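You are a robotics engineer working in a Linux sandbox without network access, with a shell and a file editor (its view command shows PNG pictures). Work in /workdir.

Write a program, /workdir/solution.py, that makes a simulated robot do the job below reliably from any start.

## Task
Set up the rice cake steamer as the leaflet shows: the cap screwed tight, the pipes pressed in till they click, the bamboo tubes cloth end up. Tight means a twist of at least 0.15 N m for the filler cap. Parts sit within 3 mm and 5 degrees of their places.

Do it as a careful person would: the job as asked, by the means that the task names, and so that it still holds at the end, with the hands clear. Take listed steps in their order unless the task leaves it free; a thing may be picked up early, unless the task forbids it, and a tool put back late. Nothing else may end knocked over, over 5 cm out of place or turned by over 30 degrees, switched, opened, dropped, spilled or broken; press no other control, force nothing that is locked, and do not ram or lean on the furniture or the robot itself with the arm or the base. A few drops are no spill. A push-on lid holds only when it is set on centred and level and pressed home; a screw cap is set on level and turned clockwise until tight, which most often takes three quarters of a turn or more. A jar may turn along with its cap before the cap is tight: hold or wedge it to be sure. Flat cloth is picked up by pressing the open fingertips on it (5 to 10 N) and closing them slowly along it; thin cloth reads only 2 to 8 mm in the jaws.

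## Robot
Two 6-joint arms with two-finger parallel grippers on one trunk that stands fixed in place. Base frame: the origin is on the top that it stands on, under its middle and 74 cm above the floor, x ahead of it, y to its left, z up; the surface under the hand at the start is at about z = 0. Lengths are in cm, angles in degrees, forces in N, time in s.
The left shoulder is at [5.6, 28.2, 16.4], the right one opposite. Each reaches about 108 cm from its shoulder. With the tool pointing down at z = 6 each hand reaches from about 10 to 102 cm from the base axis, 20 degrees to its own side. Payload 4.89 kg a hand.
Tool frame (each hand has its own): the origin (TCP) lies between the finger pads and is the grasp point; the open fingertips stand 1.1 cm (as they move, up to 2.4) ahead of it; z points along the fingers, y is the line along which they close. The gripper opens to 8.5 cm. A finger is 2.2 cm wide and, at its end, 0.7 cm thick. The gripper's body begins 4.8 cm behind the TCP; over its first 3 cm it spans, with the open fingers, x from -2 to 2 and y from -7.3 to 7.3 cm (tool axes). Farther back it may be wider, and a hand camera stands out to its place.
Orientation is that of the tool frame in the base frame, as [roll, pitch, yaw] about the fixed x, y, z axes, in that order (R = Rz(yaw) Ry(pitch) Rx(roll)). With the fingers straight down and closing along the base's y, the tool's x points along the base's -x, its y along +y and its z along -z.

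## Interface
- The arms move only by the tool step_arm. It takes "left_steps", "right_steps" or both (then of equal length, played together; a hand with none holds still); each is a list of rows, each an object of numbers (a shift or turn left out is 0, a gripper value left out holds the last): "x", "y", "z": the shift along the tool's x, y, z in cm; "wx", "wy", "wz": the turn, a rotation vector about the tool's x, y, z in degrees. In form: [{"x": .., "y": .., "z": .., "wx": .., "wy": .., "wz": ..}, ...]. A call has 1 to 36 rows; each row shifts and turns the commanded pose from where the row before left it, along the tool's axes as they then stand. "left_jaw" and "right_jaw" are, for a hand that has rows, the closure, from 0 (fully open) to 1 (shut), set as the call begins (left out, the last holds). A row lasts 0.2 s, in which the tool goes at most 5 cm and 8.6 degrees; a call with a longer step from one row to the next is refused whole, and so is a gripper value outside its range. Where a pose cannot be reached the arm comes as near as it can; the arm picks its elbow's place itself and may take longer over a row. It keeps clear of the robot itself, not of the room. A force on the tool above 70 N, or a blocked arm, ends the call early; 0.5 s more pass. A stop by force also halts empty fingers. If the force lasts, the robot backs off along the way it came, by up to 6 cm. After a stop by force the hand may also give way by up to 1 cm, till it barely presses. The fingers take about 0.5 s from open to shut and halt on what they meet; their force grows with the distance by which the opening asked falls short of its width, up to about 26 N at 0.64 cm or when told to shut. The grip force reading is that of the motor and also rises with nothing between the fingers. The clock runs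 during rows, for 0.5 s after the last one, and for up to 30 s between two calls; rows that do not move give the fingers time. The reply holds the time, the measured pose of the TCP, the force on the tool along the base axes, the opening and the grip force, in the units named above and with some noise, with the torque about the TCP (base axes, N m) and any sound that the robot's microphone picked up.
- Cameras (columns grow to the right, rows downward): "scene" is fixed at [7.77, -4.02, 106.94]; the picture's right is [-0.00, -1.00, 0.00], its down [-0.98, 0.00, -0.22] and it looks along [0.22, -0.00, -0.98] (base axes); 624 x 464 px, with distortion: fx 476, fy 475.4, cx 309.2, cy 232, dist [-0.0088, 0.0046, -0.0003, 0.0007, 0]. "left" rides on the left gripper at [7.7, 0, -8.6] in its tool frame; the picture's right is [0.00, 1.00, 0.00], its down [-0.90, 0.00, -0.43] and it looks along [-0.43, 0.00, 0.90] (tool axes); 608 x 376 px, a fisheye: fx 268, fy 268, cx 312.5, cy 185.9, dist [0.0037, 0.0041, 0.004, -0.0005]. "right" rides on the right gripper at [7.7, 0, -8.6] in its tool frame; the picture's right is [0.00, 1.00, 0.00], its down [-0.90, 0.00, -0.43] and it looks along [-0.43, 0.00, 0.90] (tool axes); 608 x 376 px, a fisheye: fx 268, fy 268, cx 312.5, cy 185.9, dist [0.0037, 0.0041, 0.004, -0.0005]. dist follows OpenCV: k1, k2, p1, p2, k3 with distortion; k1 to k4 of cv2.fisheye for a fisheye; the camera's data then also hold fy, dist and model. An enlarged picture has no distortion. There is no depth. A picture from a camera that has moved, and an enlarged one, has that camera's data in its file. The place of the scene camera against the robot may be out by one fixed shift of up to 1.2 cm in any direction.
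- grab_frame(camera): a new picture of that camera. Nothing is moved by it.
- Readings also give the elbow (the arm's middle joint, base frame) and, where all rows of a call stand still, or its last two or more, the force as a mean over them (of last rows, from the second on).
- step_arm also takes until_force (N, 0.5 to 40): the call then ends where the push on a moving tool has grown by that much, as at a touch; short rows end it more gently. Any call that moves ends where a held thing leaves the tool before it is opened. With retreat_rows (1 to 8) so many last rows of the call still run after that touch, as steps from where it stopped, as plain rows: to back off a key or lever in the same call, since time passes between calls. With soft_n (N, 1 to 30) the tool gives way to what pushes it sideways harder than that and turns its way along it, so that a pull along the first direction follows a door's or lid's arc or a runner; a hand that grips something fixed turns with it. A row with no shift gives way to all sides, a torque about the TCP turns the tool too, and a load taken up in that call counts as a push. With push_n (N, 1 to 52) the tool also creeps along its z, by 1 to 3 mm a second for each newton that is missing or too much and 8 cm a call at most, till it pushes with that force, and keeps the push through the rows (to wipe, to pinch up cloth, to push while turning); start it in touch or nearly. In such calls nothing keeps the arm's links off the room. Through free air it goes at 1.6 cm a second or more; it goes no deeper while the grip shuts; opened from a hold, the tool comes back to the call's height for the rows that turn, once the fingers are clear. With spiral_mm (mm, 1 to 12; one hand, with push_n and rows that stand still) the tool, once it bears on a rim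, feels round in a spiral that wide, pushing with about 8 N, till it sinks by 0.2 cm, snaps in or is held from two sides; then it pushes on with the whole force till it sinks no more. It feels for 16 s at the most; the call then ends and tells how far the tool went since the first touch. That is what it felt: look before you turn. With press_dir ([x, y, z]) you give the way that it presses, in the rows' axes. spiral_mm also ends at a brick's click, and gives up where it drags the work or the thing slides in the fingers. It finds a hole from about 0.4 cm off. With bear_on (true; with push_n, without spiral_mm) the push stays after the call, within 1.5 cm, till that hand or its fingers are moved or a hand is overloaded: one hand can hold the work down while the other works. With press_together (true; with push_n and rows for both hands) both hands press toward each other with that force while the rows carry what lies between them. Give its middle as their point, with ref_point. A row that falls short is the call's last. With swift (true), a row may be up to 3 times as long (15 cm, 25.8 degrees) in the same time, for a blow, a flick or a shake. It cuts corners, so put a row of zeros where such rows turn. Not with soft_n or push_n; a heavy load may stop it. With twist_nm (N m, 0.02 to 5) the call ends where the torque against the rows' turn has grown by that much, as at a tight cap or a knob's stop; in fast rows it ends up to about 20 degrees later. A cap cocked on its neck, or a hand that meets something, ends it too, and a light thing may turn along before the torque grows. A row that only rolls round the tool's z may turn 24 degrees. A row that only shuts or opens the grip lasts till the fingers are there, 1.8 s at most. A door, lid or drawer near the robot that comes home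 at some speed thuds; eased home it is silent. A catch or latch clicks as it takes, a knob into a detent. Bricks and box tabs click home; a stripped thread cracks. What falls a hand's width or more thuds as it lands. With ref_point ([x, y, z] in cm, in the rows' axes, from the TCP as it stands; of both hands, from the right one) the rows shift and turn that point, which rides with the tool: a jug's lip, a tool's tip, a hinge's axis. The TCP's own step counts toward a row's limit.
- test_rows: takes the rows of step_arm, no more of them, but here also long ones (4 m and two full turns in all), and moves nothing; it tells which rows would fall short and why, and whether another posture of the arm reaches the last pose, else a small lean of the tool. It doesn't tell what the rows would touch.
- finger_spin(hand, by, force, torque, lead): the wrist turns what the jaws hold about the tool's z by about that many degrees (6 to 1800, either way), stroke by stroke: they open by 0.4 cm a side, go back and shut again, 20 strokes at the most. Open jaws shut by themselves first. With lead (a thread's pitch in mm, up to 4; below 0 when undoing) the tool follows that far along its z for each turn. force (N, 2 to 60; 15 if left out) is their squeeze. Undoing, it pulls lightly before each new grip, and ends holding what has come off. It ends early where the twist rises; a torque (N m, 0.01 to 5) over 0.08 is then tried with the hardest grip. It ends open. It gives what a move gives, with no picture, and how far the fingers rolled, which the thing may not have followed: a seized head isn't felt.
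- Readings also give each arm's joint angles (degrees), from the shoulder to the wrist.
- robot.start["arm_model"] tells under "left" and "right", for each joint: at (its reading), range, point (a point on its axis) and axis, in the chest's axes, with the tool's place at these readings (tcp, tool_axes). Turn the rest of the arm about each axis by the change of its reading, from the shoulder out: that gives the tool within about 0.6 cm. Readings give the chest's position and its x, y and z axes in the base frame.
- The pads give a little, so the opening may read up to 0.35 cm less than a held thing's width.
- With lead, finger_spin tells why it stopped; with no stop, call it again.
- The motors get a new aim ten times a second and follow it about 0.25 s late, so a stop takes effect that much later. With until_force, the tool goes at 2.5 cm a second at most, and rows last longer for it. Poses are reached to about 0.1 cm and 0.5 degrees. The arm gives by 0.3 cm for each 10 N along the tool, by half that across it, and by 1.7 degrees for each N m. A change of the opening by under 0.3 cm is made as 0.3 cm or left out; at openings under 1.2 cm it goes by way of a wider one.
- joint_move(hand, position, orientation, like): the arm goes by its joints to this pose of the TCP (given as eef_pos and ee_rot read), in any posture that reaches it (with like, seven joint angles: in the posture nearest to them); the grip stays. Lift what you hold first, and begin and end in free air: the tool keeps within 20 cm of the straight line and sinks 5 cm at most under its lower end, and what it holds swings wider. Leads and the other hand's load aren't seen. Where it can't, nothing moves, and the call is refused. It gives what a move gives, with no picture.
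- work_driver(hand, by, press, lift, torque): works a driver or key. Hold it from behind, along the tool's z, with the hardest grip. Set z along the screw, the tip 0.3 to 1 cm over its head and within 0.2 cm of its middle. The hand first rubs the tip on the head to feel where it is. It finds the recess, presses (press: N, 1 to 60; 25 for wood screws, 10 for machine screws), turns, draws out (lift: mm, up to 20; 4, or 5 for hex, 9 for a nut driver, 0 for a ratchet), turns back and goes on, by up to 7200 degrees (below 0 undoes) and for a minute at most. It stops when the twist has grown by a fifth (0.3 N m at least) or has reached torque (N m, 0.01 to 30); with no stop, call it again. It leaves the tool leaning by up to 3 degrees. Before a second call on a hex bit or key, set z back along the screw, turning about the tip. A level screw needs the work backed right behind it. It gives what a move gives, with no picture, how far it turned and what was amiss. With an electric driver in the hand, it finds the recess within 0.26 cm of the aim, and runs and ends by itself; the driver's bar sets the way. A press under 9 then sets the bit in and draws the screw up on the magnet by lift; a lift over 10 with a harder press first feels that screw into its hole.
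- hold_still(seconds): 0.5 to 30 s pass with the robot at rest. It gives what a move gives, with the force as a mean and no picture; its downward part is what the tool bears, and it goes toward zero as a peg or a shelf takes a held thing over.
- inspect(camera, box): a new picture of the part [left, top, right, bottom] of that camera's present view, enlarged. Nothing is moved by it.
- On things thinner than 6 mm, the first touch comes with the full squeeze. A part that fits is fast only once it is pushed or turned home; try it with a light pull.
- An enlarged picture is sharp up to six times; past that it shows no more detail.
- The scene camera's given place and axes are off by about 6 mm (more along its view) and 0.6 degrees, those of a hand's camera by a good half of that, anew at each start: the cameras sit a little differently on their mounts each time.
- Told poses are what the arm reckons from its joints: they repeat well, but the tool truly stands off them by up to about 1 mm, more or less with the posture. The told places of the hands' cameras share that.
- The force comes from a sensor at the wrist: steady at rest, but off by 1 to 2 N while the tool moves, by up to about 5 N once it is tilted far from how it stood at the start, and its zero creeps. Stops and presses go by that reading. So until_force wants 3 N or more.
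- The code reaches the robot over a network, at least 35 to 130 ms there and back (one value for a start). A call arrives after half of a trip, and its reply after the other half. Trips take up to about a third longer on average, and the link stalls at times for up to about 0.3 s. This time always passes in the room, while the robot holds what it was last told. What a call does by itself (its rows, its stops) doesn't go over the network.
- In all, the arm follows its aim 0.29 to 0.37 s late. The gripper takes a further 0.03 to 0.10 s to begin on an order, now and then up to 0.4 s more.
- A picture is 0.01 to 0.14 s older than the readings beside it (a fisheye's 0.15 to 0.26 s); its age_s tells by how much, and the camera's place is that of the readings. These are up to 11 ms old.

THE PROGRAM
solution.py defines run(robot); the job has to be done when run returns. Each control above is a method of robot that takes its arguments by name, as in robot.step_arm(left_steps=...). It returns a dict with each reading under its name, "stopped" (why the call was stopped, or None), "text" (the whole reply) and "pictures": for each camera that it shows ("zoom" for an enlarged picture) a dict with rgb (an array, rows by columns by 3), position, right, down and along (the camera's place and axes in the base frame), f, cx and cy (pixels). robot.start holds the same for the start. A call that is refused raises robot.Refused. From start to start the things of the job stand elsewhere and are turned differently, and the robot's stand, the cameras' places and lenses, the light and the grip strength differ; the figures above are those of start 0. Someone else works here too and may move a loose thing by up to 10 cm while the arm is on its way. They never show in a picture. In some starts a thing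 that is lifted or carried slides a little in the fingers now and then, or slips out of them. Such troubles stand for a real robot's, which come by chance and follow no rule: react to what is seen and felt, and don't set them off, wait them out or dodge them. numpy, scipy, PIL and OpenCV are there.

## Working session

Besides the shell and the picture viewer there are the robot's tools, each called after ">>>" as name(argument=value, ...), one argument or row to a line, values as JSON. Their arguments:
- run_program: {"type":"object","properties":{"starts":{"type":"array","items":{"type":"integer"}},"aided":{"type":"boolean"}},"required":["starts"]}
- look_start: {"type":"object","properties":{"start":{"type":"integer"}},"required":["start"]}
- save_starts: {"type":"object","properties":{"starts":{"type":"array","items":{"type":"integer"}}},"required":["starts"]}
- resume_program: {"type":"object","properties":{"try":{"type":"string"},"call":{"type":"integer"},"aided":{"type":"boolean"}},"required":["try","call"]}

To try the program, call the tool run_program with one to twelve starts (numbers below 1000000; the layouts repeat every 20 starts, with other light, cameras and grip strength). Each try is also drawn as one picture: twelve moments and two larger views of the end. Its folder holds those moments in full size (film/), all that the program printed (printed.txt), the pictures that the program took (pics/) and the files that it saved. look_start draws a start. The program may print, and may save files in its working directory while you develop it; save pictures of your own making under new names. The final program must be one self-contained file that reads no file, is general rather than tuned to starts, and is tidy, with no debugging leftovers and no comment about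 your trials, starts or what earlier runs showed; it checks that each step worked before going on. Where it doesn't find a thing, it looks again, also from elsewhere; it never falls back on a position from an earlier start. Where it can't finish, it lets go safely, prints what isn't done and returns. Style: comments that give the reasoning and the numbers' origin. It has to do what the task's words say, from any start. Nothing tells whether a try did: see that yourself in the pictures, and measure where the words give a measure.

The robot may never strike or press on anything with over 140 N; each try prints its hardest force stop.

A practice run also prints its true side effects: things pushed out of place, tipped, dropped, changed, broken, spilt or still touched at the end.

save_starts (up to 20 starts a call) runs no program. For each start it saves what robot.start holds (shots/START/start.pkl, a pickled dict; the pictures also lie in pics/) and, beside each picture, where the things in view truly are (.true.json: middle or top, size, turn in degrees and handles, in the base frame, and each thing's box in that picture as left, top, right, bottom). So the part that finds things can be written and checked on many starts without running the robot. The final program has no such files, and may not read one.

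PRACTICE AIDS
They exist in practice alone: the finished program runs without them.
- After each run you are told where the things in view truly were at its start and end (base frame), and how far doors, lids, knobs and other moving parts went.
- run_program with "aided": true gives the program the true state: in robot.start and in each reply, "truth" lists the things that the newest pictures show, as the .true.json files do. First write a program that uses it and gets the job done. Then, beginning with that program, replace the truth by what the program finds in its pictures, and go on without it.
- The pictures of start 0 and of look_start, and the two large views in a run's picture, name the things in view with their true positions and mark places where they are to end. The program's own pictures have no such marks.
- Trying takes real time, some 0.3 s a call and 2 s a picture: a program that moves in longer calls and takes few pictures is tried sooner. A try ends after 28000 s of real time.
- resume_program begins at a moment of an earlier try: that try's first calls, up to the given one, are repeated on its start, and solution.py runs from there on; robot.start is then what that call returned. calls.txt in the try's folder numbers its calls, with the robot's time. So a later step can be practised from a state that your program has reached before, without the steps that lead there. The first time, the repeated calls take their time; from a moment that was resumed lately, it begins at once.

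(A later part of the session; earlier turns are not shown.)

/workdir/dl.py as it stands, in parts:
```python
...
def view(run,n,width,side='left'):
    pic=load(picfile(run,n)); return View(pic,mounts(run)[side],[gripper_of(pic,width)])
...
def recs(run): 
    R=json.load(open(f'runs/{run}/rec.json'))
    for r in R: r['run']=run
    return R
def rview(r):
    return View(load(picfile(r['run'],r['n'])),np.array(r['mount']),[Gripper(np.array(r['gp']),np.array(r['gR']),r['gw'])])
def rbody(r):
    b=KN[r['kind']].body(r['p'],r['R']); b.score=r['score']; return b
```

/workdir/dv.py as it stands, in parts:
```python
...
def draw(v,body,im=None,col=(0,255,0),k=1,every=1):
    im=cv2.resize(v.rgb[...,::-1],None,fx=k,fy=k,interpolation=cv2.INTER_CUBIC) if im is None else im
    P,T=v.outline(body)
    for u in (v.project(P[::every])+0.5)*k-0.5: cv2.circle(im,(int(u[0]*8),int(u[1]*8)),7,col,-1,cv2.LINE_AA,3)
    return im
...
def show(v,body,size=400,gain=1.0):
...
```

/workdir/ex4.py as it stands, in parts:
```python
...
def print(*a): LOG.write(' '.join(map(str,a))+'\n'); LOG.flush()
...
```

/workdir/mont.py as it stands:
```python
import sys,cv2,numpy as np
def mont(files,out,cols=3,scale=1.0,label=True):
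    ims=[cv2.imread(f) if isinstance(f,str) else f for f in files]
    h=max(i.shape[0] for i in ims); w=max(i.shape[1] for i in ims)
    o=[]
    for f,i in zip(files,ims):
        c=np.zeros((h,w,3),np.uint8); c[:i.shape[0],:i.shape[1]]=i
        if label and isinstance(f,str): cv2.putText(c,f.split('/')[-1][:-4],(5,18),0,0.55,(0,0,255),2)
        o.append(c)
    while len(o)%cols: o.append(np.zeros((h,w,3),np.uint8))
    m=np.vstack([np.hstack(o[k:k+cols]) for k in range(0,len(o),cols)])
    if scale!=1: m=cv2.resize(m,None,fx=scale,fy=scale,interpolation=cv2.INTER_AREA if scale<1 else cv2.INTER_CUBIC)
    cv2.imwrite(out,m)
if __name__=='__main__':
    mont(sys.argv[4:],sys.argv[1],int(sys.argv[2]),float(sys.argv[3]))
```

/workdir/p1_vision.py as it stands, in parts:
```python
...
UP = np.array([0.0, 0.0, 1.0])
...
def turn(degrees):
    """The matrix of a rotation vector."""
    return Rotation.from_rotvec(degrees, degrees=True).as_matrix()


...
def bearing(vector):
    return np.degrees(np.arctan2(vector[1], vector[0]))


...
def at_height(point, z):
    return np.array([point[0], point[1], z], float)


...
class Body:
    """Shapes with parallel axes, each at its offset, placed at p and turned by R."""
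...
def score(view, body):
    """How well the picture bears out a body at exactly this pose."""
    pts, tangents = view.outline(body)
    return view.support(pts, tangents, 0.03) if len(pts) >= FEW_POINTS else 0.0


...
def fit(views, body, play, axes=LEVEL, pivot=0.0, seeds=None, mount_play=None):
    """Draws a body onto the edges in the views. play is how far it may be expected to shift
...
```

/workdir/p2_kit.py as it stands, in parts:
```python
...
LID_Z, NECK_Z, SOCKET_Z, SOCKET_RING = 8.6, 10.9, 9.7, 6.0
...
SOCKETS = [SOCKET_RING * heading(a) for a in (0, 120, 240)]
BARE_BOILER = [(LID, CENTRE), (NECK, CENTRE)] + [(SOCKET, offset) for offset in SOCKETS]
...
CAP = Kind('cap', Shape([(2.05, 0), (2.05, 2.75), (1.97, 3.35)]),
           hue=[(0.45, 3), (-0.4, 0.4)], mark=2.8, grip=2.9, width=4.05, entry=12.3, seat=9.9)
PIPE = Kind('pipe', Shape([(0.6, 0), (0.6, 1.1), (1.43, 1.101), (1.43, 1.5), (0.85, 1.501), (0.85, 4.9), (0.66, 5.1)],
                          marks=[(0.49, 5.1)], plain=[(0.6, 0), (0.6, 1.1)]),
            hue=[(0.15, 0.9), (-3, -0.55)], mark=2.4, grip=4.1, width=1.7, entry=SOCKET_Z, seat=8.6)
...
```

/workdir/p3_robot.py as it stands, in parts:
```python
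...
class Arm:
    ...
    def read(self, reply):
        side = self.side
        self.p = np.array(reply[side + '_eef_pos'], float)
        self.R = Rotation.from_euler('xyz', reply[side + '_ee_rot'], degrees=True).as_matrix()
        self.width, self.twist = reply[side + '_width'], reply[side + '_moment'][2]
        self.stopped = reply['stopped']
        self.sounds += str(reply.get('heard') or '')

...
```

```bash
cd /workdir && cat p3_robot.py
```

```text
# ---------------------------------------------------------------------------------------------
# The arms

class Trouble(Exception):
    """A try went wrong; a fresh look and another try may mend it."""


DOWN = np.diag([-1.0, 1.0, -1.0])       # fingers down, closing along y, camera toward the robot
FINGERTIPS = 2.4                        # how far they reach past the TCP at the most
STILL = [{}] * 2                        # the arm trails its aim, and a picture is 0.26 s old


def down(yaw):
    return turn(yaw * UP) @ DOWN


class Arm:
    """One arm with its camera and what it holds."""

    def __init__(self, robot, side, lookouts):
        self.robot, self.side, self.lookouts = robot, side, np.array(lookouts, float)
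        self.mount = np.zeros(6)
        self.kind = self.grasp = None           # the held part's kind, and its pose in the tool
        self.sounds = ''
        self.read(robot.start)
        self.lens = robot.start['pictures'][side]
        self.lens_tool = self.p, self.R

    def read(self, reply):
        side = self.side
        self.p = np.array(reply[side + '_eef_pos'], float)
        self.R = Rotation.from_euler('xyz', reply[side + '_ee_rot'], degrees=True).as_matrix()
        self.width, self.twist = reply[side + '_width'], reply[side + '_moment'][2]
        self.stopped = reply['stopped']
        self.sounds += str(reply.get('heard') or '')

    def step(self, rows, opening=None, **options):
        """Plays rows, 36 to a call, and notices when the held part is gone."""
        if opening is not None:
            options[self.side + '_jaw'] = float(np.clip(1 - opening / 8.5, 0, 1))
        for first in range(0, len(rows), 36):
            self.read(self.robot.step_arm(**{self.side + '_steps': rows[first:first + 36]}, **options))
            if self.stopped:
                break
        if self.kind and self.width < self.kind.width - 0.6:
            name, self.kind = self.kind.name, None
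            raise Trouble(f'the {name} slipped out of the fingers')

    def rows_through(self, poses, pace):
        """Rows along straight lines. The angles are blended, not the shortest turn taken, so that
        the wrist never passes through its back, where its joint ends."""
        rows, p, R = [], self.p, self.R
        for goal, facing in poses:
            ends = [Rotation.from_matrix(m @ DOWN).as_euler('xyz', degrees=True) for m in (R, facing)]
            count = int(max(np.linalg.norm(goal - p) / pace, np.abs(ends[1] - ends[0]).sum() / 8)) + 1
            shift = (goal - p) / count
            for angles in np.linspace(*ends, count + 1)[1:]:
                after = Rotation.from_euler('xyz', angles, degrees=True).as_matrix() @ DOWN
                values = [*R.T @ shift, *turn_between(R, after)]
                rows.append({k: float(v) for k, v in zip(('x', 'y', 'z', 'wx', 'wy', 'wz'), values)})
                R = after
            p = goal
        return rows

    def go(self, *poses, opening=None, pace=3.0):
        """Moves through free air, and makes sure that it arrived."""
        goal, facing = poses[-1]
        for _ in range(2):
            self.step(self.rows_through(poses, pace) + STILL, opening)
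            if np.linalg.norm(self.p - goal) < 0.5 and np.linalg.norm(turn_between(self.R, facing)) < 3:
                return
            if self.stopped:
                self.step(STILL)
                break
            poses = poses[-1:]
        raise Trouble(f'the {self.side} hand fell short of {np.round(goal)}')

    def go_exactly(self, p, R):
        """Poses are reached to about 0.1 cm and half a degree. What that leaves over at the held
        part's foot is read and made up for by shifts alone, as each turn brings a new error."""
        foot = self.grasp.p if self.kind else CENTRE
        self.go((p, R), pace=1.0)
        for _ in range(3):
            left_over = p + R @ foot - self.p - self.R @ foot
            if apart(left_over, CENTRE) < 0.05:
                return
            self.go((self.p + 0.7 * left_over * [1, 1, 0], self.R))

    def feel(self, p, R, force):
        """Moves to a pose unless it meets something; tells whether it did."""
        self.step(self.rows_through([(p, R)], 0.45), until_force=force)
        met = bool(self.stopped)
        self.step(STILL)
        return met

    def press(self, force, rows=({},) * 4, **options):
        """Pushes straight down while the rows run."""
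        self.step(list(rows), push_n=force, press_dir=[float(v) for v in self.R.T @ -UP], **options)

    def sink(self, force, lowest):
        """Pushes till the hand goes no deeper, or is lower than any seat would let it."""
        for _ in range(8):
            before = self.p[2]
            self.press(force)
            if before - self.p[2] < 0.06 or self.p[2] < lowest:
                return

    def travel(self, p, R, height, opening=None):
        """Up to a safe height, across, and down."""
        height = max(height, p[2])
        rise = (at_height(self.p, max(height, self.p[2])), self.R)
        self.go(rise, (at_height(p, height), R), (p, R), opening=opening)

    def jaws(self, opening):
        self.step([{}] * 4, opening)

    def take(self, kind, part):
        self.kind = kind
        self.grasp = kind.body((part.p - self.p) @ self.R, self.R.T @ part.R)

    def shut_on(self, kind, part):
        self.jaws(0)
        if abs(self.width - kind.width) > 0.35:
            raise Trouble(f'the jaws read {self.width} cm, which is not the {kind.name}')
        self.take(kind, part)
        self.grasp.p[1] = 0                     # the jaws centre it

    def let_go(self):
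        self.kind = None
        self.jaws(self.width + 1.4)

    def held(self):
        return self.kind.body(self.p + self.R @ self.grasp.p, self.R @ self.grasp.R)

    def pose_for(self, foot, yaw):
        """The tool pose that has the held part upright with its foot at this point."""
        R = down(yaw)
        R = swing(R @ self.grasp.R[:, 2], UP) @ R
        return foot - R @ self.grasp.p, R

    def view_of(self, picture):
        return View(picture, self.mount, [Gripper(self.p, self.R, self.width)])

    def frame(self):
        return self.view_of(self.robot.grab_frame(camera=self.side)['pictures'][self.side])

    def zoom(self, *bodies, margin):
        """An enlarged picture of the place of these bodies, with a margin in cm."""
        p, R = self.lens_tool
        carried = self.R @ R.T
        lens = {**self.lens, 'position': self.p + carried @ (self.lens['position'] - p),
                **{k: carried @ self.lens[k] for k in ('right', 'down', 'along')}}
        view = View(lens, self.mount)
        pts = np.vstack([body.edges(view.eye)[0] for body in bodies])
        uv, pad = view.project(pts), margin * view.scale(pts.mean(0))
        size = np.array(view.rgb.shape[1::-1])
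        low = np.clip(uv.min(0) - pad, 0, size - 60)
        high = np.clip(uv.max(0) + pad, low + 60, size)
        reply = self.robot.inspect(camera=self.side, box=[int(v) for v in (*low, *high)])
        return self.view_of(reply['pictures']['zoom'])


# ---------------------------------------------------------------------------------------------
# The job

SURE = 0.36         # true fits score 0.45 to 0.7, the best chance ones 0.3
TRIES = 6


class Job:
    def __init__(self, robot):
        # The lookouts lie high over the half of the table that each arm serves.
        self.left = Arm(robot, 'left', [(33, 22, 36), (35, 38, 31), (30, 6, 34), (42, 22, 38), (24, 25, 31)])
        self.right = Arm(robot, 'right', [(33, -35, 36), (35, -20, 33), (30, -48, 33), (42, -35, 38), (24, -35, 33)])
        self.boiler = None
        self.fitted = []            # the pieces that have been put on the boiler
        self.loose = []             # parts last seen standing about
        self.at_joint = False       # whether the part in work has been brought to its joint

    def other(self, arm):
        return self.right if arm is self.left else self.left

    def safe_height(self, arm):
        """A TCP height at which fingers and load clear the kit by 2 cm."""
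        top = max([TRAY_Z + TUBE.shape.height] + [o[2] + s.height for s, o in self.fitted])
        return top + 2 + (max(np.linalg.norm(arm.grasp.p), FINGERTIPS) if arm.kind else FINGERTIPS)

    def visit(self, arm, p, R, opening=None):
        arm.travel(np.array(p, float), R, self.safe_height(arm), opening)

    def park(self, arm):
        self.visit(arm, arm.lookouts[0], DOWN, None if arm.kind else 8.5)

    # -- the boiler

    def note_boiler(self, found):
        """It stands on the table, so only its place and its turn are kept."""
        self.boiler = Body(BARE_BOILER + self.fitted, at_height(found.p, 0), turn(bearing(found.R[:, 0]) * UP))

    def place(self, offset, z, boiler=None):
        boiler = boiler or self.boiler
        return boiler.p + boiler.R @ at_height(offset, z)

    def over_boiler(self, arm, yaw=0, height=21, aside=0):
        """Puts the camera over the boiler's middle, with the fingers out of its way."""
        R = down(yaw)
        self.visit(arm, at_height(self.boiler.p + R @ [-4, aside, 0], max(LID_Z + height, self.safe_height(arm))), R)

    def find_boiler(self, arm):
        """Seeks the lid's rim all over the table, then tries each turn of the three sockets."""
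        rim = Shape([LID.rims[-1]])
        places = TABLE[::2, ::2].reshape(-1, 3) * [1, 1, 0]
        for lookout in np.roll(arm.lookouts, -2, 0) if arm is self.left else np.roll(arm.lookouts, -1, 0):
            self.visit(arm, lookout, DOWN)
            view = arm.frame()
            pts, tangents = rim.edges(view.eye)
            best = places[view.support(pts[::2] + places[:, None], tangents[::2], 0.3).argmax()]
            earlier = 0 if self.boiler is None else bearing(self.boiler.R[:, 0])
            self.boiler = Body(BARE_BOILER + self.fitted, best, turn(earlier * UP))
            self.over_boiler(arm)
            view = arm.zoom(self.boiler, margin=2)
            view.screens += [arm.held()] if arm.kind else []
            lid = search(view, [Body([(rim, CENTRE)], at_height(best, z)) for z in np.linspace(-1.2, 1.2, 7)], grid(2.1, 0.15), 0.1)
            found = pin_down_boiler([view], self.boiler.moved(lid.p - best), 0.3, np.arange(-60, 60, 2))
            if found.score > SURE:
                return self.note_boiler(found)
        raise Trouble('the boiler is not to be seen')

    def calibrate(self, arm):
        """The camera sits up to 1 cm off its told place, more than the joints forgive. Seen with
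        the wrist turned three ways, the boiler only stays put for the right mount."""
        self.find_boiler(arm)
        views, seeds = [], []
        for yaw, height, aside in ((0, 18, 0), (-75, 13, 3), (75, 13, -3)):
            self.over_boiler(arm, yaw, height, aside)
            view = arm.zoom(self.boiler, margin=1.5)
            rough = search(view, [self.boiler.moved(z * UP) for z in np.linspace(-1.2, 1.2, 7)], grid(2.1, 0.15), 0.1)
            views.append(view)
            seeds.append(fit([view], rough, (0.5, 0.5, 0.5, 0.5, 0.5, 2), pivot=LID_Z)[0])
        found, mount = fit(views, self.boiler, (1, 1, 0, 0, 0, 5), seeds=seeds,
                           mount_play=(0.3, 0.3, 0.5, 0.4, 0.4, 0.4))
        if min(score(view, found) for view in views) < SURE + 0.08:
            raise Trouble('the pictures of the boiler disagree')
        arm.mount = mount
        self.note_boiler(found)

    def look_at_boiler(self, arm, *close):
        """The boiler as this camera sees it from where it is; close views are used as well."""
        view = arm.zoom(self.boiler, margin=0.8)
        view.screens += [arm.held()] if arm.kind else []
        found = pin_down_boiler([view, *close], self.boiler, 0.75, (0, -2, 2, -4, 4))
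        if score(view, found) < SURE:
            self.find_boiler(arm)
            raise Trouble('the boiler was not where it had been')
        self.note_boiler(found)
        return found

    # -- picking up

    def find(self, arm, kind):
        """A loose part of this kind. A guess only counts once a close picture bears it out."""
        for lookout in arm.lookouts:
            self.visit(arm, lookout, DOWN, 8.5)
            view = arm.frame()
            seen = {k: [g for g in guesses(view, k) if apart(g.p, self.boiler.p) > 10] for k in KINDS}
            self.loose = [g for k in KINDS for g in seen[k] if g.score > SURE]
            for guess in seen[kind][:5]:
                close = arm.zoom(guess, margin=2.5)
                part = pin_down(close, guess, 1.5)
                if part.score > SURE and surface(close, kind, part) > 0.3:
                    return part
        raise Trouble(f'no loose {kind.name} is to be seen')

    def room(self, p, R, opening, part):
        """By how much the hand at this pose clears the other things; 1.5 cm is plenty."""
        handles = Body([(Shape([(12.1, 7.3)]), CENTRE)], self.boiler.p)     # on any side
        things = [self.boiler, handles] + [b for b in self.loose if apart(b.p, part.p) > 2]
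        pts = np.vstack([thing.edges(p)[0] for thing in things])
        pts = pts[np.hypot(*(pts - part.p)[:, :2].T) > 2.2]
        for margin in (1.5, 1.0, 0.5, 0.1):
            near = pts + margin * np.array([heading(a) for a in range(0, 360, 45)])[:, None]
            camera = (np.abs((near - p) @ R - [7.7, 0, -14]) < [4, 4, 8.5]).all(-1)
            if not (Gripper(p, R, opening).contains(near) | camera).any():
                return margin
        return 0

    def check_again(self, arm, kind, part):
        found = pin_down(arm.zoom(part, margin=1.2), part, 0.8)
        if found.score < SURE - 0.06:
            raise Trouble(f'the {kind.name} is no longer where it was')
        return found

    def grip(self, arm, kind, part, yaws):
        """Takes hold of a part from above. It is looked at from over it and again between the
        open fingers, as it may be moved at any time till they shut."""
        opening = 2 * kind.shape.radius + 1.8
        R = max((swing(UP, part.R[:, 2]) @ down(yaw) for yaw in yaws),
                key=lambda R: self.room(part.point(kind.grip), R, opening, part))
        self.visit(arm, part.point(kind.shape.height + FINGERTIPS + 2), R, opening)
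        part = self.check_again(arm, kind, part)
        arm.go((part.point(kind.shape.height + FINGERTIPS + 1), R))
        if arm.feel(part.point(kind.grip), R, 8):
            raise Trouble(f'something was in the way of the fingers at the {kind.name}')
        part = self.check_again(arm, kind, part)
        if np.linalg.norm(arm.p - part.point(kind.grip)) > 0.12:
            arm.go((part.point(kind.grip), R), pace=1.0)
        arm.shut_on(kind, part)

    def pick(self, arm, kind, part):
        self.grip(arm, kind, part, (0, 20, -20, 40, -40, 60, -60, 80, -80))
        self.origin = part
        arm.go((arm.p + 2.5 * UP, arm.R), pace=0.8)     # gently out of its collar or off its peg

    # -- putting on

    def look_at_held(self, arm, margin):
        """Finds how the part lies in the fingers now. Between flat pads it can only slide in
        their plane and turn about the line along which they close."""
        kind, part = arm.kind, arm.held()
        view = arm.zoom(part, part.moved(-1.5 * UP), margin=margin)
        pinch = min(kind.grip, kind.shape.height - 0.5)
        slides = np.array([(x, 0, z) for x in np.arange(-7, 8) * 0.07 for z in np.arange(-14, 50) * 0.07])
        view.screens.append(self.boiler)
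        found = fit([view], part, (0.04, 0.06, 0.15, 0.3, 0.7, 0), arm.R, pinch)[0]
        for turns in ((0,), (-4, -2, 2, 4), np.r_[-30:-5:3, 6:31:3]):
            if found.score < 0.62:
                tipped = [part.moved(R=turn(a * arm.R[:, 1])) for a in turns]
                tipped = [b.moved(part.point(pinch) - b.point(pinch)) for b in tipped]
                rough = search(view, tipped, slides @ arm.R.T, 0.05)
                other = fit([view], rough, (0.08, 0.06, 0.15, 0.3, 1.5, 0), arm.R, pinch)[0]
                found = other if other.score > found.score + 0.04 else found
        if found.score < SURE - 0.06:
            raise Trouble(f'the {kind.name} cannot be made out in the fingers')
        arm.take(kind, found)
        view.screens[-1] = found
        return view

    def compare(self, arm, offset):
        """How far the held part's foot is from its seat. Both come from the same camera at the
        same moment, so what errors the camera and the arm have left drop out."""
        boiler = self.look_at_boiler(arm, self.look_at_held(arm, 0.8))
        return arm.held().p - self.place(offset, arm.kind.seat, boiler)

    def line_up(self, arm, offset, yaw):
        """Brings the held part upright to just over its joint."""
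        kind = arm.kind
        self.visit(arm, *arm.pose_for(self.place(offset, kind.entry + 4), yaw))
        self.look_at_held(arm, 0.8)
        seat = self.place(offset, kind.seat)
        for _ in range(4):
            arm.go(arm.pose_for(seat + (kind.entry - kind.seat + 1.6) * UP, yaw), pace=1.5)
            miss = self.compare(arm, offset)
            seat = arm.held().p - miss
            if apart(miss, CENTRE) < 0.3 and arm.held().tilt() < 2:
                arm.go_exactly(*arm.pose_for(seat + (kind.entry - kind.seat + 0.4) * UP, yaw))
                return
        raise Trouble(f'the {kind.name} would not line up')

    def lower(self, arm, offset, within):
        """Lowers the part till its foot is within so much of the seat. If a rim holds it up,
        the hand feels round for the way in."""
        home = arm.p + (arm.kind.seat - arm.held().p[2]) * UP
        arm.feel(home, arm.R, 4)
        arm.sink(6, home[2] - 0.6)
        miss = self.compare(arm, offset)
        if miss[2] > within and apart(miss, CENTRE) < 0.5:
            arm.press(8, spiral_mm=2.5)
            miss = self.compare(arm, offset)
        if miss[2] > within or apart(miss, CENTRE) > 0.35 or arm.held().tilt() > 5:
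            raise Trouble(f'the {arm.kind.name} did not go in')

    def click_home(self, arm):
        """Push fits take up to 30 N. Without a click, a light pull tells whether it holds."""
        for force in (22, 34):
            if 'snap' not in arm.sounds:
                arm.press(force, [{}] * 6)
        if 'snap' not in arm.sounds and not arm.feel(arm.p + 0.8 * UP, arm.R, 4):
            raise Trouble('the pipe did not click home')

    def screw_tight(self, arm):
        """Turns the cap in strokes till the twist rises, then by small steps to twice the twist
        asked for. Pressing with 12 N keeps the boiler from turning along up to 0.45 N m; a much
        harder push would drive the cap up between the pads."""
        rising = False
        for _ in range(9):
            start, twists = arm.held().p, []
            if not rising:
                arm.press(10, [{'wz': 8.0}] * 25, twist_nm=0.1)
                rising = bool(arm.stopped)
            while rising and len(twists) < 13 and sum(t > 0.28 for t in twists) < 2:
                arm.press(12, [{'wz': 1.5}] * 2 + [{}] * 3)
                twists.append(arm.twist)
            if sum(t > 0.21 for t in twists) >= 2:
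                return
            rising = sum(t > 0.1 for t in twists[-3:]) >= 2
            # A small offset of the hand runs round in a stroke, so the axis is the mean of both ends.
            cap = CAP.body(at_height((start + arm.held().p) / 2, max(CAP.seat, start[2] - 0.17)))
            arm.let_go()
            arm.go((cap.point(CAP.grip + 0.3), down(CAP_YAW)))
            arm.go_exactly(cap.point(CAP.grip), down(CAP_YAW))
            arm.shut_on(CAP, cap)
        raise Trouble('the cap does not come tight')

    def examine(self, arm, kind, offset):
        """The part at this joint as it sits there, and how far it is from its seat."""
        expected = kind.body(self.place(offset, kind.seat))
        view = arm.zoom(expected, margin=1.5)
        rough = search(view, [expected], np.arange(-0.3, 2.2, 0.1)[:, None] * UP, 0.08)
        part = fit([view], rough, (0.1, 0.1, 0.3, 2, 2, 0))[0]
        view.screens.append(part)
        return part, part.p - self.place(offset, kind.seat, self.look_at_boiler(arm, view))

    def install(self, arm, kind, offset):
        # The fingers close along the ring of sockets, where they meet neither cap nor neighbours.
        yaw = CAP_YAW if kind is CAP else wrap(bearing(self.boiler.R @ offset), 180) * bool(offset.any())
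        if not arm.kind and self.at_joint:
            self.over_boiler(arm)
            part, miss = self.examine(arm, kind, offset)
            self.at_joint = part.score > SURE
            if self.at_joint:
                self.grip(arm, kind, part, [yaw])
        if not arm.kind:
            self.pick(arm, kind, self.find(arm, kind))
        if not self.at_joint:
            arm.sounds = ''
            self.line_up(arm, offset, yaw)
            self.at_joint = True
        self.lower(arm, offset, {CAP: 1.0, PIPE: 0.6}.get(kind, 0.22))
        if kind is CAP:
            self.screw_tight(arm)
        if kind is PIPE:
            self.click_home(arm)
        arm.let_go()
        above = at_height(arm.p, kind.seat + kind.shape.height + FINGERTIPS + 2)
        arm.go((above, arm.R), (above, down(0 if kind is CAP else yaw)), pace=1.5)
        arm.jaws(7)
        part, miss = self.examine(arm, kind, offset)
        if part.score < SURE - 0.06 or np.linalg.norm(miss) > 0.3 or part.tilt() > 4.5:
            raise Trouble(f'the {kind.name} does not sit right')
        self.fitted.append((kind.shape, at_height(offset, kind.seat)))
        self.note_boiler(self.boiler)
        self.at_joint = False

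    def back_off(self, arm):
        """Straight up. A part that is fast in its joint is let go, or the boiler would come too."""
        if arm.kind and self.at_joint:
            self.at_joint = arm.feel(arm.p + 4 * UP, arm.R, 4)
            if self.at_joint:
                arm.let_go()
        if not arm.kind:
            arm.jaws(max(arm.width, 3))
        arm.step(arm.rows_through([(at_height(arm.p, max(arm.p[2], self.safe_height(arm))), arm.R)], 1.5))

    def attempt(self, action, arm, *details):
        """Tries a step till it works."""
        for tries_left in reversed(range(TRIES)):
            try:
                return action(arm, *details)
            except Trouble as trouble:
                if not tries_left:
                    raise
                print(f'{trouble}; trying again')
                self.back_off(arm)

    def set_up(self):
        for arm in (self.right, self.left):
            arm.travel(arm.lookouts[0], DOWN, 38)       # the hands start close over the leaflet
        self.attempt(self.calibrate, self.right)
        self.park(self.right)
        self.attempt(self.calibrate, self.left)
        for kind, offset in [(SIEVE, CENTRE), (CAP, CENTRE)] + [(PIPE, s) for s in SOCKETS]:
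            self.attempt(self.install, self.left, kind, offset)
        self.park(self.left)
        for offset in sorted(SOCKETS, key=lambda s: -(self.boiler.R @ s)[1]):
            self.attempt(self.install, self.right, TUBE, offset)
        self.park(self.right)


CAP_YAW = 85


def run(robot):
    job = Job(robot)
    try:
        job.set_up()
        print('done')
    except Trouble as trouble:
        print('gave up:', trouble)
```

```bash
cd /workdir && cat devtail.py && cat dl.py && ls runs | tail -30
```

```text
# ---- development only
import functools, traceback, json, sys
_REC = []
np.set_printoptions(precision=2, suppress=True, linewidth=250)
_LOG = open('log.txt', 'w'); _T = {'truth': [], 'n': 0, 't': 0}
_NM = {'sieve': 'filler sieve', 'cap': 'filler cap', 'pipe': 'steam pipe', 'tube': 'bamboo tube'}
def _log(*a): _LOG.write(f"[{_T['n']}] " + ' '.join(map(str, a)) + '\n'); _LOG.flush()
def _tr(body):
    if not _T['truth']: return ''
    if len(body.pieces) > 1:
        t = [t for t in _T['truth'] if t['name'] == 'tin boiler']
        return f"err {body.p - at_height(t[0]['centre'], 0)} yawerr {wrap(bearing(body.R[:, 0]) - t[0]['yaw'] - 90, 120):.1f} tyaw {t[0]['yaw']}" if t else 'no truth'
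    k = [k for k in KINDS if k.shape is body.pieces[0][0]][0]; c = body.point(k.shape.height / 2)
    t = sorted([t for t in _T['truth'] if t['name'] == _NM[k.name]], key=lambda t: np.linalg.norm(c - t['centre']))
    return f"{k.name} err {c - t[0]['centre']} ttilt {t[0]['tilt']} tfoot {t[0]['foot_top_z'][0]} tyaw {t[0]['yaw']}" if t else k.name + ' no truth'
def _b(b): return f"p {b.p} tilt {b.tilt():.1f} sc {b.score:.2f} {_tr(b)}"
class _Robot:
    def __init__(s, r): s.r = r; s.start = r.start; s.Refused = r.Refused; _T['truth'] = r.start.get('truth')
    def __getattr__(s, name):
        f = getattr(s.r, name)
        def g(**k):
            out = f(**k); _T['n'] += 1
            if out.get('truth'): _T['truth'] = out['truth']
            if name == 'step_arm':
                side = 'left' if 'left_steps' in k else 'right'
                extra = [l[:70] for l in out['text'].split('\n') if not l.startswith(('left', 'right', 'chest', 't:', 'The picture', 'truth'))]
                o = {a: b for a, b in k.items() if 'steps' not in a and a != 'press_dir'}
                _log('   step', side[0], len(k[side + '_steps']), o, out[side + '_eef_pos'], out[side + '_ee_rot'], 'F', out[side + '_ft_force'], 'Mz', out[side + '_moment'][2], 'w', out[side + '_width'], out[side + '_grasp_force'], extra or '')
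            return out
        return g
def _wrapm(cls, name, fmt):
    f = getattr(cls, name) if cls else globals()[name]
    @functools.wraps(f)
    def g(*a, **k):
        try: out = f(*a, **k)
        except Trouble as t: _log('TROUBLE in', name, t); raise
        _log(name, fmt(out, *a)); return out
    if cls: setattr(cls, name, g)
    else: globals()[name] = g
_fit = fit
def fit(views, body, *a, **k):
    out = _fit(views, body, *a, **k); _T['last'] = out[0]
    if len(body.pieces) == 1:
        v = views[0]; g = v.screens[0]; kd = [q.name for q in KINDS if q.shape is body.pieces[0][0]][0]
        _REC.append(dict(n=v.n, kind=kd, caller=sys._getframe(1).f_code.co_name, mount=v.mount.tolist(), gp=g.p.tolist(), gR=g.R.tolist(), gw=g.width, p=out[0].p.tolist(), R=out[0].R.tolist(), score=float(out[0].score),
                         truth=[t for t in _T['truth'] or [] if t['name'] in (_NM[kd], 'tin boiler')]))
        json.dump(_REC, open('rec.json', 'w'))
    _log('  fit', len(views), f'from sc {body.score:.2f}', _b(out[0])); return out
_vo = Arm.view_of
def _view_of(self, pic):
    v = _vo(self, pic); v.n = _T['n']; v.mount = self.mount.copy(); return v
Arm.view_of = _view_of
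_wrapm(None, 'surface', lambda o, *a: o)
_wrapm(Job, 'calibrate', lambda o, j, arm: arm.mount)
_wrapm(Job, 'find', lambda o, *a: _b(o))
_wrapm(Job, 'pick', lambda o, j, arm, *a: f'{arm.kind.name} grasp {arm.grasp.p} {arm.grasp.R[:, 2]}')
_wrapm(Job, 'look_at_held', lambda o, j, arm, *a: f'{arm.kind.name} grasp {arm.grasp.p} axis {np.degrees(arm.grasp.R[:2, 2])} {_b(o.screens[-1])}')
_wrapm(Job, 'compare', lambda o, j, arm, *a: f'{arm.kind.name} {o}')
_wrapm(Job, 'examine', lambda o, j, arm, k, *a: f'{k.name} miss {o[1]} {_b(o[0])}')
_wrapm(Job, 'install', lambda o, j, arm, k, *a: k.name + ' OK')
_run = run
def run(robot):
    try: _run(_Robot(robot))
    except Exception: _log(traceback.format_exc()); raise
for f in ('p1_vision.py','p2_kit.py','dv.py'): exec(open(f).read())
import re
def mounts(run):
    L=[np.array(re.search(r'\[([^\]]*)\]\s*$',l).group(1).split(),float) for l in open(f'runs/{run}/log.txt') if re.match(r'\[\d+\] calibrate',l)]
    return dict(right=L[0],left=L[-1])
def picfile(run,n):
    calls=[int(l.split()[0]) for l in open(f'runs/{run}/calls.txt') if l.split()[-1] in('inspect','grab_frame')]
    files=sorted([p for p in glob.glob(f'runs/{run}/pics/*.png') if not p.split('/')[-1].startswith('000_')],key=lambda p:int(p.split('/')[-1].split('_')[0]))
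    return files[calls.index(n)]
def view(run,n,width,side='left'):
    pic=load(picfile(run,n)); return View(pic,mounts(run)[side],[gripper_of(pic,width)])
KN={k.name:k for k in KINDS}
def recs(run): 
    R=json.load(open(f'runs/{run}/rec.json'))
    for r in R: r['run']=run
    return R
def rview(r):
    return View(load(picfile(r['run'],r['n'])),np.array(r['mount']),[Gripper(np.array(r['gp']),np.array(r['gR']),r['gw'])])
def rbody(r):
    b=KN[r['kind']].body(r['p'],r['R']); b.score=r['score']; return b
009_start16
009_start17
009_start18
009_start19
009_start26
009_start4
009_start7
010_start0
011_start0
012_start21
012_start22
012_start23
012_start24
012_start25
012_start27
012_start28
012_start29
012_start30
012_start31
012_start32
012_start33
013_start0
013_start22
014_start0
014_start22
014_start33
015_start0
015_start22
015_start25
015_start33
```

View /workdir/view/a.png

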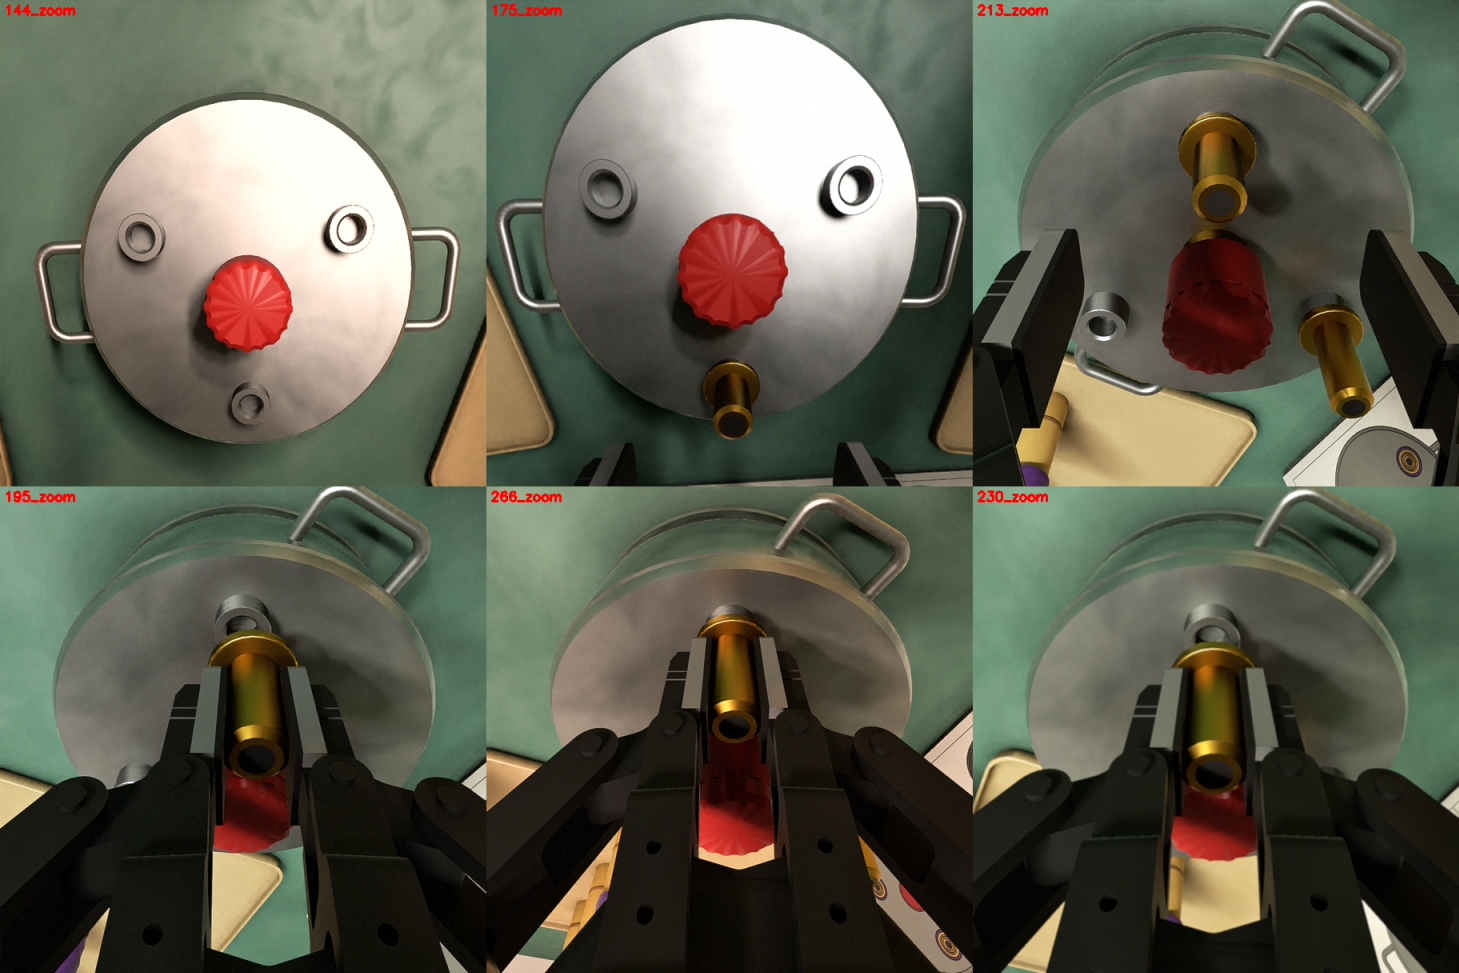

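```bash
cd /workdir && cat dv.py && ls runs/015_start25 && grep -E "TROUBLE|examine|compare|fit [23]|install" runs/015_start25/log.txt | cut -c1-200
```

```text
import pickle,json,glob
from dev import load
from mont import mont
def draw(v,body,im=None,col=(0,255,0),k=1,every=1):
    im=cv2.resize(v.rgb[...,::-1],None,fx=k,fy=k,interpolation=cv2.INTER_CUBIC) if im is None else im
    P,T=v.outline(body)
    for u in (v.project(P[::every])+0.5)*k-0.5: cv2.circle(im,(int(u[0]*8),int(u[1]*8)),7,col,-1,cv2.LINE_AA,3)
    return im
def crop(v,body,im,k=1,pad=15,size=400):
    P,T=body.edges(v.eye); uv=v.project(P)*k; c=(uv.min(0)+uv.max(0))/2; h=(uv.max(0)-uv.min(0)).max()/2+pad
    M=np.array([[size/2/h,0,size/2-c[0]*size/2/h],[0,size/2/h,size/2-c[1]*size/2/h]])
    return cv2.warpAffine(im,M,(size,size),flags=cv2.INTER_AREA)
def show(v,body,size=400,gain=1.0):
    P,T=body.edges(v.eye); uv=v.project(P); c=(uv.min(0)+uv.max(0))/2; h=(uv.max(0)-uv.min(0)).max()/2*1.12; s=size/2/h
    M=np.array([[s,0,size/2-c[0]*s],[0,s,size/2-c[1]*s]]); im=cv2.warpAffine(np.ascontiguousarray(v.rgb[...,::-1]),M,(size,size),flags=cv2.INTER_CUBIC)
    im=(255*(im/255.)**(1/gain)).astype(np.uint8)
    P,T=v.outline(body)
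    if len(P):
      for u in v.project(P)*s+M[:,2]: cv2.circle(im,(int(u[0]*8),int(u[1]*8)),7,(0,255,0),-1,cv2.LINE_AA,3)
    cv2.putText(im,f'{body.score:.2f}',(5,18),0,0.6,(255,255,0),2)
    return im
def gripper_of(pic,width):
    A=np.array([pic['right'],pic['down'],pic['along']]); C=np.array([[0,1,0],[-0.9026,0,-0.4305],[-0.4305,0,0.9026]])
    R=A.T@C; return Gripper(pic['position']-R@[7.7,0,-8.6],R,width)
np.set_printoptions(precision=3,suppress=True,linewidth=200)
calls.txt
film
film.png
log.txt
pics
printed.txt
rec.json
solution.py
[12]   fit 3 from sc 0.00 p [35.79  2.38  0.  ] tilt 0.0 sc 0.66 err [0.09 0.08 0.  ] yawerr -0.2 tyaw -88.0
[23]   fit 3 from sc 0.00 p [35.74  2.26  0.  ] tilt 0.0 sc 0.64 err [ 0.04 -0.04  0.  ] yawerr 0.0 tyaw -88.0
[39]   fit 2 from sc 0.49 p [35.75  2.24  0.  ] tilt 0.0 sc 0.55 err [ 0.05 -0.06  0.  ] yawerr -0.0 tyaw -88.0
[39] compare sieve [0.01 0.09 3.65]
[47]   fit 2 from sc 0.46 p [35.73  2.26  0.01] tilt 0.2 sc 0.64 err [ 0.03 -0.04  0.01] yawerr 0.1 tyaw -88.0
[47] compare sieve [ 0.02  0.02 -0.  ]
[52]   fit 2 from sc 0.47 p [35.71  2.23  0.01] tilt 0.1 sc 0.60 err [ 0.01 -0.07  0.01] yawerr 0.1 tyaw -88.0
[52] examine sieve miss [ 0.02  0.04 -0.03] p [35.75  2.27  8.88] tilt 0.4 sc 0.52 sieve err [ 0.06 -0.04 -0.02] ttilt 0 tfoot 8.9 tyaw -98.0
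[52] install sieve OK
[68]   fit 2 from sc 0.53 p [35.73  2.26 -0.01] tilt 0.1 sc 0.59 err [ 0.03 -0.04 -0.01] yawerr -0.0 tyaw -88.0
[68] compare cap [-0.06 -0.04  4.01]
[74]   fit 2 from sc 0.51 p [35.77  2.24 -0.02] tilt 0.1 sc 0.52 err [ 0.07 -0.06 -0.02] yawerr 0.1 tyaw -88.0
[74] compare cap [0.   0.07 0.66]
[109]   fit 2 from sc 0.34 p [35.68  2.32  0.04] tilt 0.0 sc 0.44 err [-0.02  0.02  0.04] yawerr -0.4 tyaw -88.0
[109] examine cap miss [ 0.04  0.   -0.08] p [35.73  2.32  9.86] tilt 1.2 sc 0.53 cap err [-0.   -0.   -0.07] ttilt 0 tfoot 9.9 tyaw 166.0
[109] install cap OK
[125]   fit 2 from sc 0.52 p [35.7   2.32  0.01] tilt 0.1 sc 0.58 err [0.   0.02 0.01] yawerr -0.4 tyaw -88.0
[125] compare pipe [-0.05 -0.07  2.69]
[134]   fit 2 from sc 0.53 p [35.69  2.33 -0.01] tilt 0.2 sc 0.45 err [-0.01  0.03 -0.01] yawerr -0.4 tyaw -88.0
[134] compare pipe [ 0.03 -0.04  0.1 ]
[141]   fit 2 from sc 0.52 p [35.69  2.29  0.03] tilt 0.1 sc 0.26 err [-0.01 -0.01  0.03] yawerr -1.0 tyaw -88.0
[141] examine pipe miss [-0.03  0.1  -0.06] p [41.67  2.49  8.57] tilt 1.0 sc 0.75 pipe err [ 0.01 -0.02 -0.08] ttilt 0 tfoot 8.6 tyaw -97.0
[141] install pipe OK
[157]   fit 2 from sc 0.39 p [35.67  2.23 -0.12] tilt 0.1 sc 0.29 err [-0.03 -0.07 -0.12] yawerr -4.4 tyaw -88.0
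[157] compare pipe [-0.31 -0.11  2.81]
[160]   fit 2 from sc 0.38 p [35.65  2.21 -0.12] tilt 0.1 sc 0.26 err [-0.05 -0.09 -0.12] yawerr -4.1 tyaw -88.0
[160] compare pipe [-0.01  0.01  2.74]
[167]   fit 2 from sc 0.41 p [35.68  2.26 -0.1 ] tilt 0.1 sc 0.27 err [-0.02 -0.04 -0.1 ] yawerr -5.4 tyaw -88.0
[167] compare pipe [-0.1  -0.07  1.08]
[170]   fit 2 from sc 0.44 p [35.68  2.36 -0.03] tilt 0.1 sc 0.38 err [-0.02 -0.04 -0.03] yawerr -2.4 tyaw -89.0
[170] compare pipe [-0.14 -0.26  0.08]
[177]   fit 2 from sc 0.40 p [35.64  2.41 -0.04] tilt 0.2 sc 0.49 err [-0.06  0.01 -0.04] yawerr -0.2 tyaw -89.0
[177] examine pipe miss [ 0.21 -0.01 -0.17] p [32.8   7.54  8.41] tilt 0.2 sc 0.28 pipe err [ 0.19 -0.07 -0.24] ttilt 0 tfoot 8.6 tyaw -160.0
[177] TROUBLE in install the pipe does not sit right
[182]   fit 2 from sc 0.56 p [35.61  2.42  0.  ] tilt 0.1 sc 0.66 err [-0.09  0.02  0.  ] yawerr -0.0 tyaw -89.0
[182] examine pipe miss [-0.    0.07 -0.13] p [32.53  7.65  8.47] tilt 0.2 sc 0.76 pipe err [-0.07  0.04 -0.18] ttilt 0 tfoot 8.6 tyaw -160.0
[195]   fit 2 from sc 0.51 p [35.62  2.35  0.04] tilt 0.1 sc 0.47 err [ 0.02 -0.05  0.04] yawerr -2.6 tyaw -89.0
[195] compare pipe [-0.24 -0.2  -0.06]
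[200]   fit 2 from sc 0.39 p [35.57  2.37 -0.05] tilt 0.2 sc 0.49 err [-0.03 -0.03 -0.05] yawerr -0.1 tyaw -89.0
[200] examine pipe miss [0.22 0.1  0.06] p [32.72  7.6   8.63] tilt 1.4 sc 0.18 pipe err [ 0.23  0.16 -0.02] ttilt 0 tfoot 8.6 tyaw -160.0
[200] TROUBLE in install the pipe does not sit right
[205]   fit 2 from sc 0.57 p [35.6   2.37 -0.  ] tilt 0.1 sc 0.65 err [-0.   -0.03 -0.  ] yawerr 0.3 tyaw -89.0
[205] examine pipe miss [ 0.    0.07 -0.1 ] p [32.49  7.57  8.51] tilt 0.2 sc 0.75 pipe err [-0.01  0.06 -0.14] ttilt 0 tfoot 8.6 tyaw -160.0
[217]   fit 2 from sc 0.53 p [35.6   2.33  0.02] tilt 0.1 sc 0.42 err [ 0.   -0.07  0.02] yawerr -2.2 tyaw -89.0
[217] compare pipe [-0.23 -0.13 -0.02]
[222]   fit 2 from sc 0.41 p [35.6   2.37 -0.03] tilt 0.2 sc 0.51 err [ 0.   -0.03 -0.03] yawerr -0.1 tyaw -89.0
[222] examine pipe miss [ 0.16  0.   -0.07] p [32.7   7.51  8.51] tilt 0.2 sc 0.29 pipe err [ 0.21 -0.08 -0.14] ttilt 0 tfoot 8.6 tyaw -160.0
[222] TROUBLE in install the pipe does not sit right
[227]   fit 2 from sc 0.56 p [35.57  2.4  -0.  ] tilt 0.1 sc 0.66 err [-0.03  0.   -0.  ] yawerr 0.1 tyaw -89.0
[227] examine pipe miss [ 0.01  0.07 -0.11] p [32.49  7.61  8.49] tilt 0.2 sc 0.76 pipe err [-0.01  0.   -0.16] ttilt 0 tfoot 8.6 tyaw -160.0
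[240]   fit 2 from sc 0.53 p [35.61  2.36  0.04] tilt 0.1 sc 0.43 err [ 0.01 -0.04  0.04] yawerr -2.2 tyaw -89.0
[240] compare pipe [-0.24 -0.12 -0.05]
[245]   fit 2 from sc 0.40 p [35.56  2.37 -0.03] tilt 0.1 sc 0.49 err [-0.04 -0.03 -0.03] yawerr 0.2 tyaw -89.0
[245] examine pipe miss [ 0.21  0.07 -0.15] p [32.68  7.56  8.43] tilt 0.6 sc 0.26 pipe err [ 0.18 -0.07 -0.22] ttilt 0 tfoot 8.6 tyaw -160.0
[245] TROUBLE in install the pipe does not sit right
[250]   fit 2 from sc 0.58 p [35.57  2.42  0.  ] tilt 0.1 sc 0.65 err [-0.03  0.02  0.  ] yawerr 0.2 tyaw -89.0
[250] examine pipe miss [-0.01  0.06 -0.03] p [32.46  7.61  8.58] tilt 0.3 sc 0.75 pipe err [-0.03  0.   -0.07] ttilt 0 tfoot 8.6 tyaw -160.0
[262]   fit 2 from sc 0.52 p [35.61  2.35  0.03] tilt 0.1 sc 0.44 err [ 0.01 -0.05  0.03] yawerr -1.9 tyaw -89.0
[262] compare pipe [-0.22 -0.1  -0.01]
[267]   fit 2 from sc 0.41 p [35.6   2.37 -0.04] tilt 0.2 sc 0.51 err [ 0.   -0.03 -0.04] yawerr -0.1 tyaw -89.0
[267] examine pipe miss [ 0.   -0.08 -0.12] p [32.54  7.42  8.45] tilt 2.0 sc 0.39 pipe err [ 0.13 -0.15 -0.2 ] ttilt 0 tfoot 8.6 tyaw -160.0
[267] install pipe OK
[283]   fit 2 from sc 0.52 p [35.62  2.43 -0.02] tilt 0.1 sc 0.55 err [ 0.02  0.03 -0.02] yawerr 0.3 tyaw -89.0
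[283] compare pipe [ 0.   -0.04  2.77]
[289]   fit 2 from sc 0.59 p [35.63  2.44 -0.02] tilt 0.1 sc 0.48 err [ 0.03  0.04 -0.02] yawerr 0.5 tyaw -89.0
[289] compare pipe [ 0.03 -0.04  0.13]
[296]   fit 2 from sc 0.47 p [35.58  2.41 -0.02] tilt 0.1 sc 0.53 err [-0.02  0.01 -0.02] yawerr 0.0 tyaw -89.0
[296] examine pipe miss [ 0.03  0.04 -0.11] p [32.71 -2.78  8.48] tilt 0.7 sc 0.67 pipe err [ 0.04  0.03 -0.17] ttilt 0 tfoot 8.6 tyaw -37.0
[296] install pipe OK
[321]   fit 2 from sc 0.49 p [35.63  2.53 -0.07] tilt 0.3 sc 0.53 err [ 0.03  0.13 -0.07] yawerr 0.1 tyaw -89.0
[321] compare tube [-0.01 -0.04  5.3 ]
[327]   fit 2 from sc 0.55 p [35.67  2.46 -0.03] tilt 0.2 sc 0.60 err [ 0.07  0.06 -0.03] yawerr -0.0 tyaw -89.0
[327] compare tube [ 0.02  0.03 -0.01]
[332]   fit 2 from sc 0.45 p [35.65  2.54 -0.03] tilt 0.2 sc 0.50 err [ 0.05  0.14 -0.03] yawerr 0.0 tyaw -89.0
[332] examine tube miss [-0.01  0.11  0.15] p [32.55  7.75 10.24] tilt 0.6 sc 0.62 tube err [0.06 0.09 0.12] ttilt 0 tfoot 10.1 tyaw -126.0
[332] install tube OK
[361]   fit 2 from sc 0.62 p [35.63  2.51  0.02] tilt 0.2 sc 0.61 err [0.03 0.11 0.02] yawerr -0.0 tyaw -89.0
[361] compare tube [ 0.03 -0.    5.16]
[368]   fit 2 from sc 0.54 p [35.65  2.52  0.06] tilt 0.1 sc 0.60 err [0.05 0.12 0.06] yawerr -0.1 tyaw -89.0
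[368] compare tube [-0.02  0.06 -0.12]
[373]   fit 2 from sc 0.54 p [35.59  2.52 -0.01] tilt 0.2 sc 0.59 err [-0.01  0.12 -0.01] yawerr -0.1 tyaw -89.0
[373] examine tube miss [-0.1   0.06  0.16] p [41.53  2.7  10.23] tilt 0.5 sc 0.63 tube err [-0.03  0.09  0.11] ttilt 0 tfoot 10.1 tyaw -110.0
[373] install tube OK
[403]   fit 2 from sc 0.53 p [35.68  2.41 -0.08] tilt 0.2 sc 0.57 err [ 0.08  0.01 -0.08] yawerr -0.0 tyaw -89.0
[403] compare tube [-0.08 -0.06  5.22]
[412]   fit 2 from sc 0.60 p [35.73  2.48 -0.09] tilt 0.2 sc 0.60 err [ 0.13  0.08 -0.09] yawerr 0.1 tyaw -89.0
[412] compare tube [-0.07 -0.03  0.14]
[417]   fit 2 from sc 0.44 p [35.67  2.41 -0.05] tilt 0.4 sc 0.50 err [ 0.07  0.01 -0.05] yawerr 0.0 tyaw -89.0
[417] examine tube miss [-0.1  -0.09  0.14] p [32.68 -2.86 10.23] tilt 0.5 sc 0.66 tube err [0.01 0.08 0.1 ] ttilt 0 tfoot 10.1 tyaw -22.0
[417] install tube OK
```

```bash
cd /workdir && cat > t.py <<'E'
exec(open('dl.py').read())
run='015_start25'
fitted=[(CAP.shape,np.array([0,0,9.9])),(PIPE.shape,at_height(SOCKETS[0],8.6))]
L=[]
for n,w in ((157,1.7),(160,1.7),(167,1.7)):
    v=view(run,n,w); r=[r for r in recs(run) if r['n']==n-1 or r['n']==n][-1]
    v.screens.append(rbody(r))
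    b=Body(BARE_BOILER+fitted,[35.7,2.3,0],turn(2*UP)); b.score=score(v,b)
    L.append(show(v,b,700))
    for yp in (0.3,1.5):
        f=fit([v],b,(0.15,0.15,0.05,0.1,0.1,yp),pivot=LID_Z)[0]; print(n,yp,f.p,bearing(f.R[:,0]),f.score,b.score)
    vc=rview(r); vc.screens.append(rbody(r)); b.score=score(vc,b); 
    im=draw(vc,b); L.append(cv2.resize(im,(700,700)))
    f=fit([v,vc],b,(0.15,0.15,0.05,0.1,0.1,1.5),pivot=LID_Z)[0]; print(n,'both',f.p,bearing(f.R[:,0]),f.score,b.score)
cv2.imwrite('view/a.png',np.vstack([np.hstack(L[0::2]),np.hstack(L[1::2])]))
E
python3 t.py
```

```text
157 0.3 [35.662  2.257 -0.056] 1.5998079163165966 0.46032913318477614 0.40570003797219295
157 1.5 [35.661  2.255 -0.061] 1.4989217431306219 0.4603560948540771 0.40570003797219295
157 both [35.661  2.251 -0.084] 1.5490801035279875 0.42479069266573144 0.3255696213115943
160 0.3 [35.645  2.272 -0.028] 1.6909882474008837 0.4518983135588284 0.3896935791827282
160 1.5 [35.642  2.27  -0.027] 1.5395497440352122 0.4549867237904061 0.3896935791827282
160 both [35.641  2.271 -0.037] 1.5674176767398333 0.40708476283181666 0.316995878775777
167 0.3 [35.664  2.275  0.003] 1.748476616069113 0.41006187415806683 0.3919974407841787
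167 1.5 [35.664  2.274 -0.   ] 1.5070912988226728 0.424653128855261 0.3919974407841787
167 both [35.665  2.263 -0.094] 1.5524201106910611 0.37626180735103537 0.23298108217830105
```

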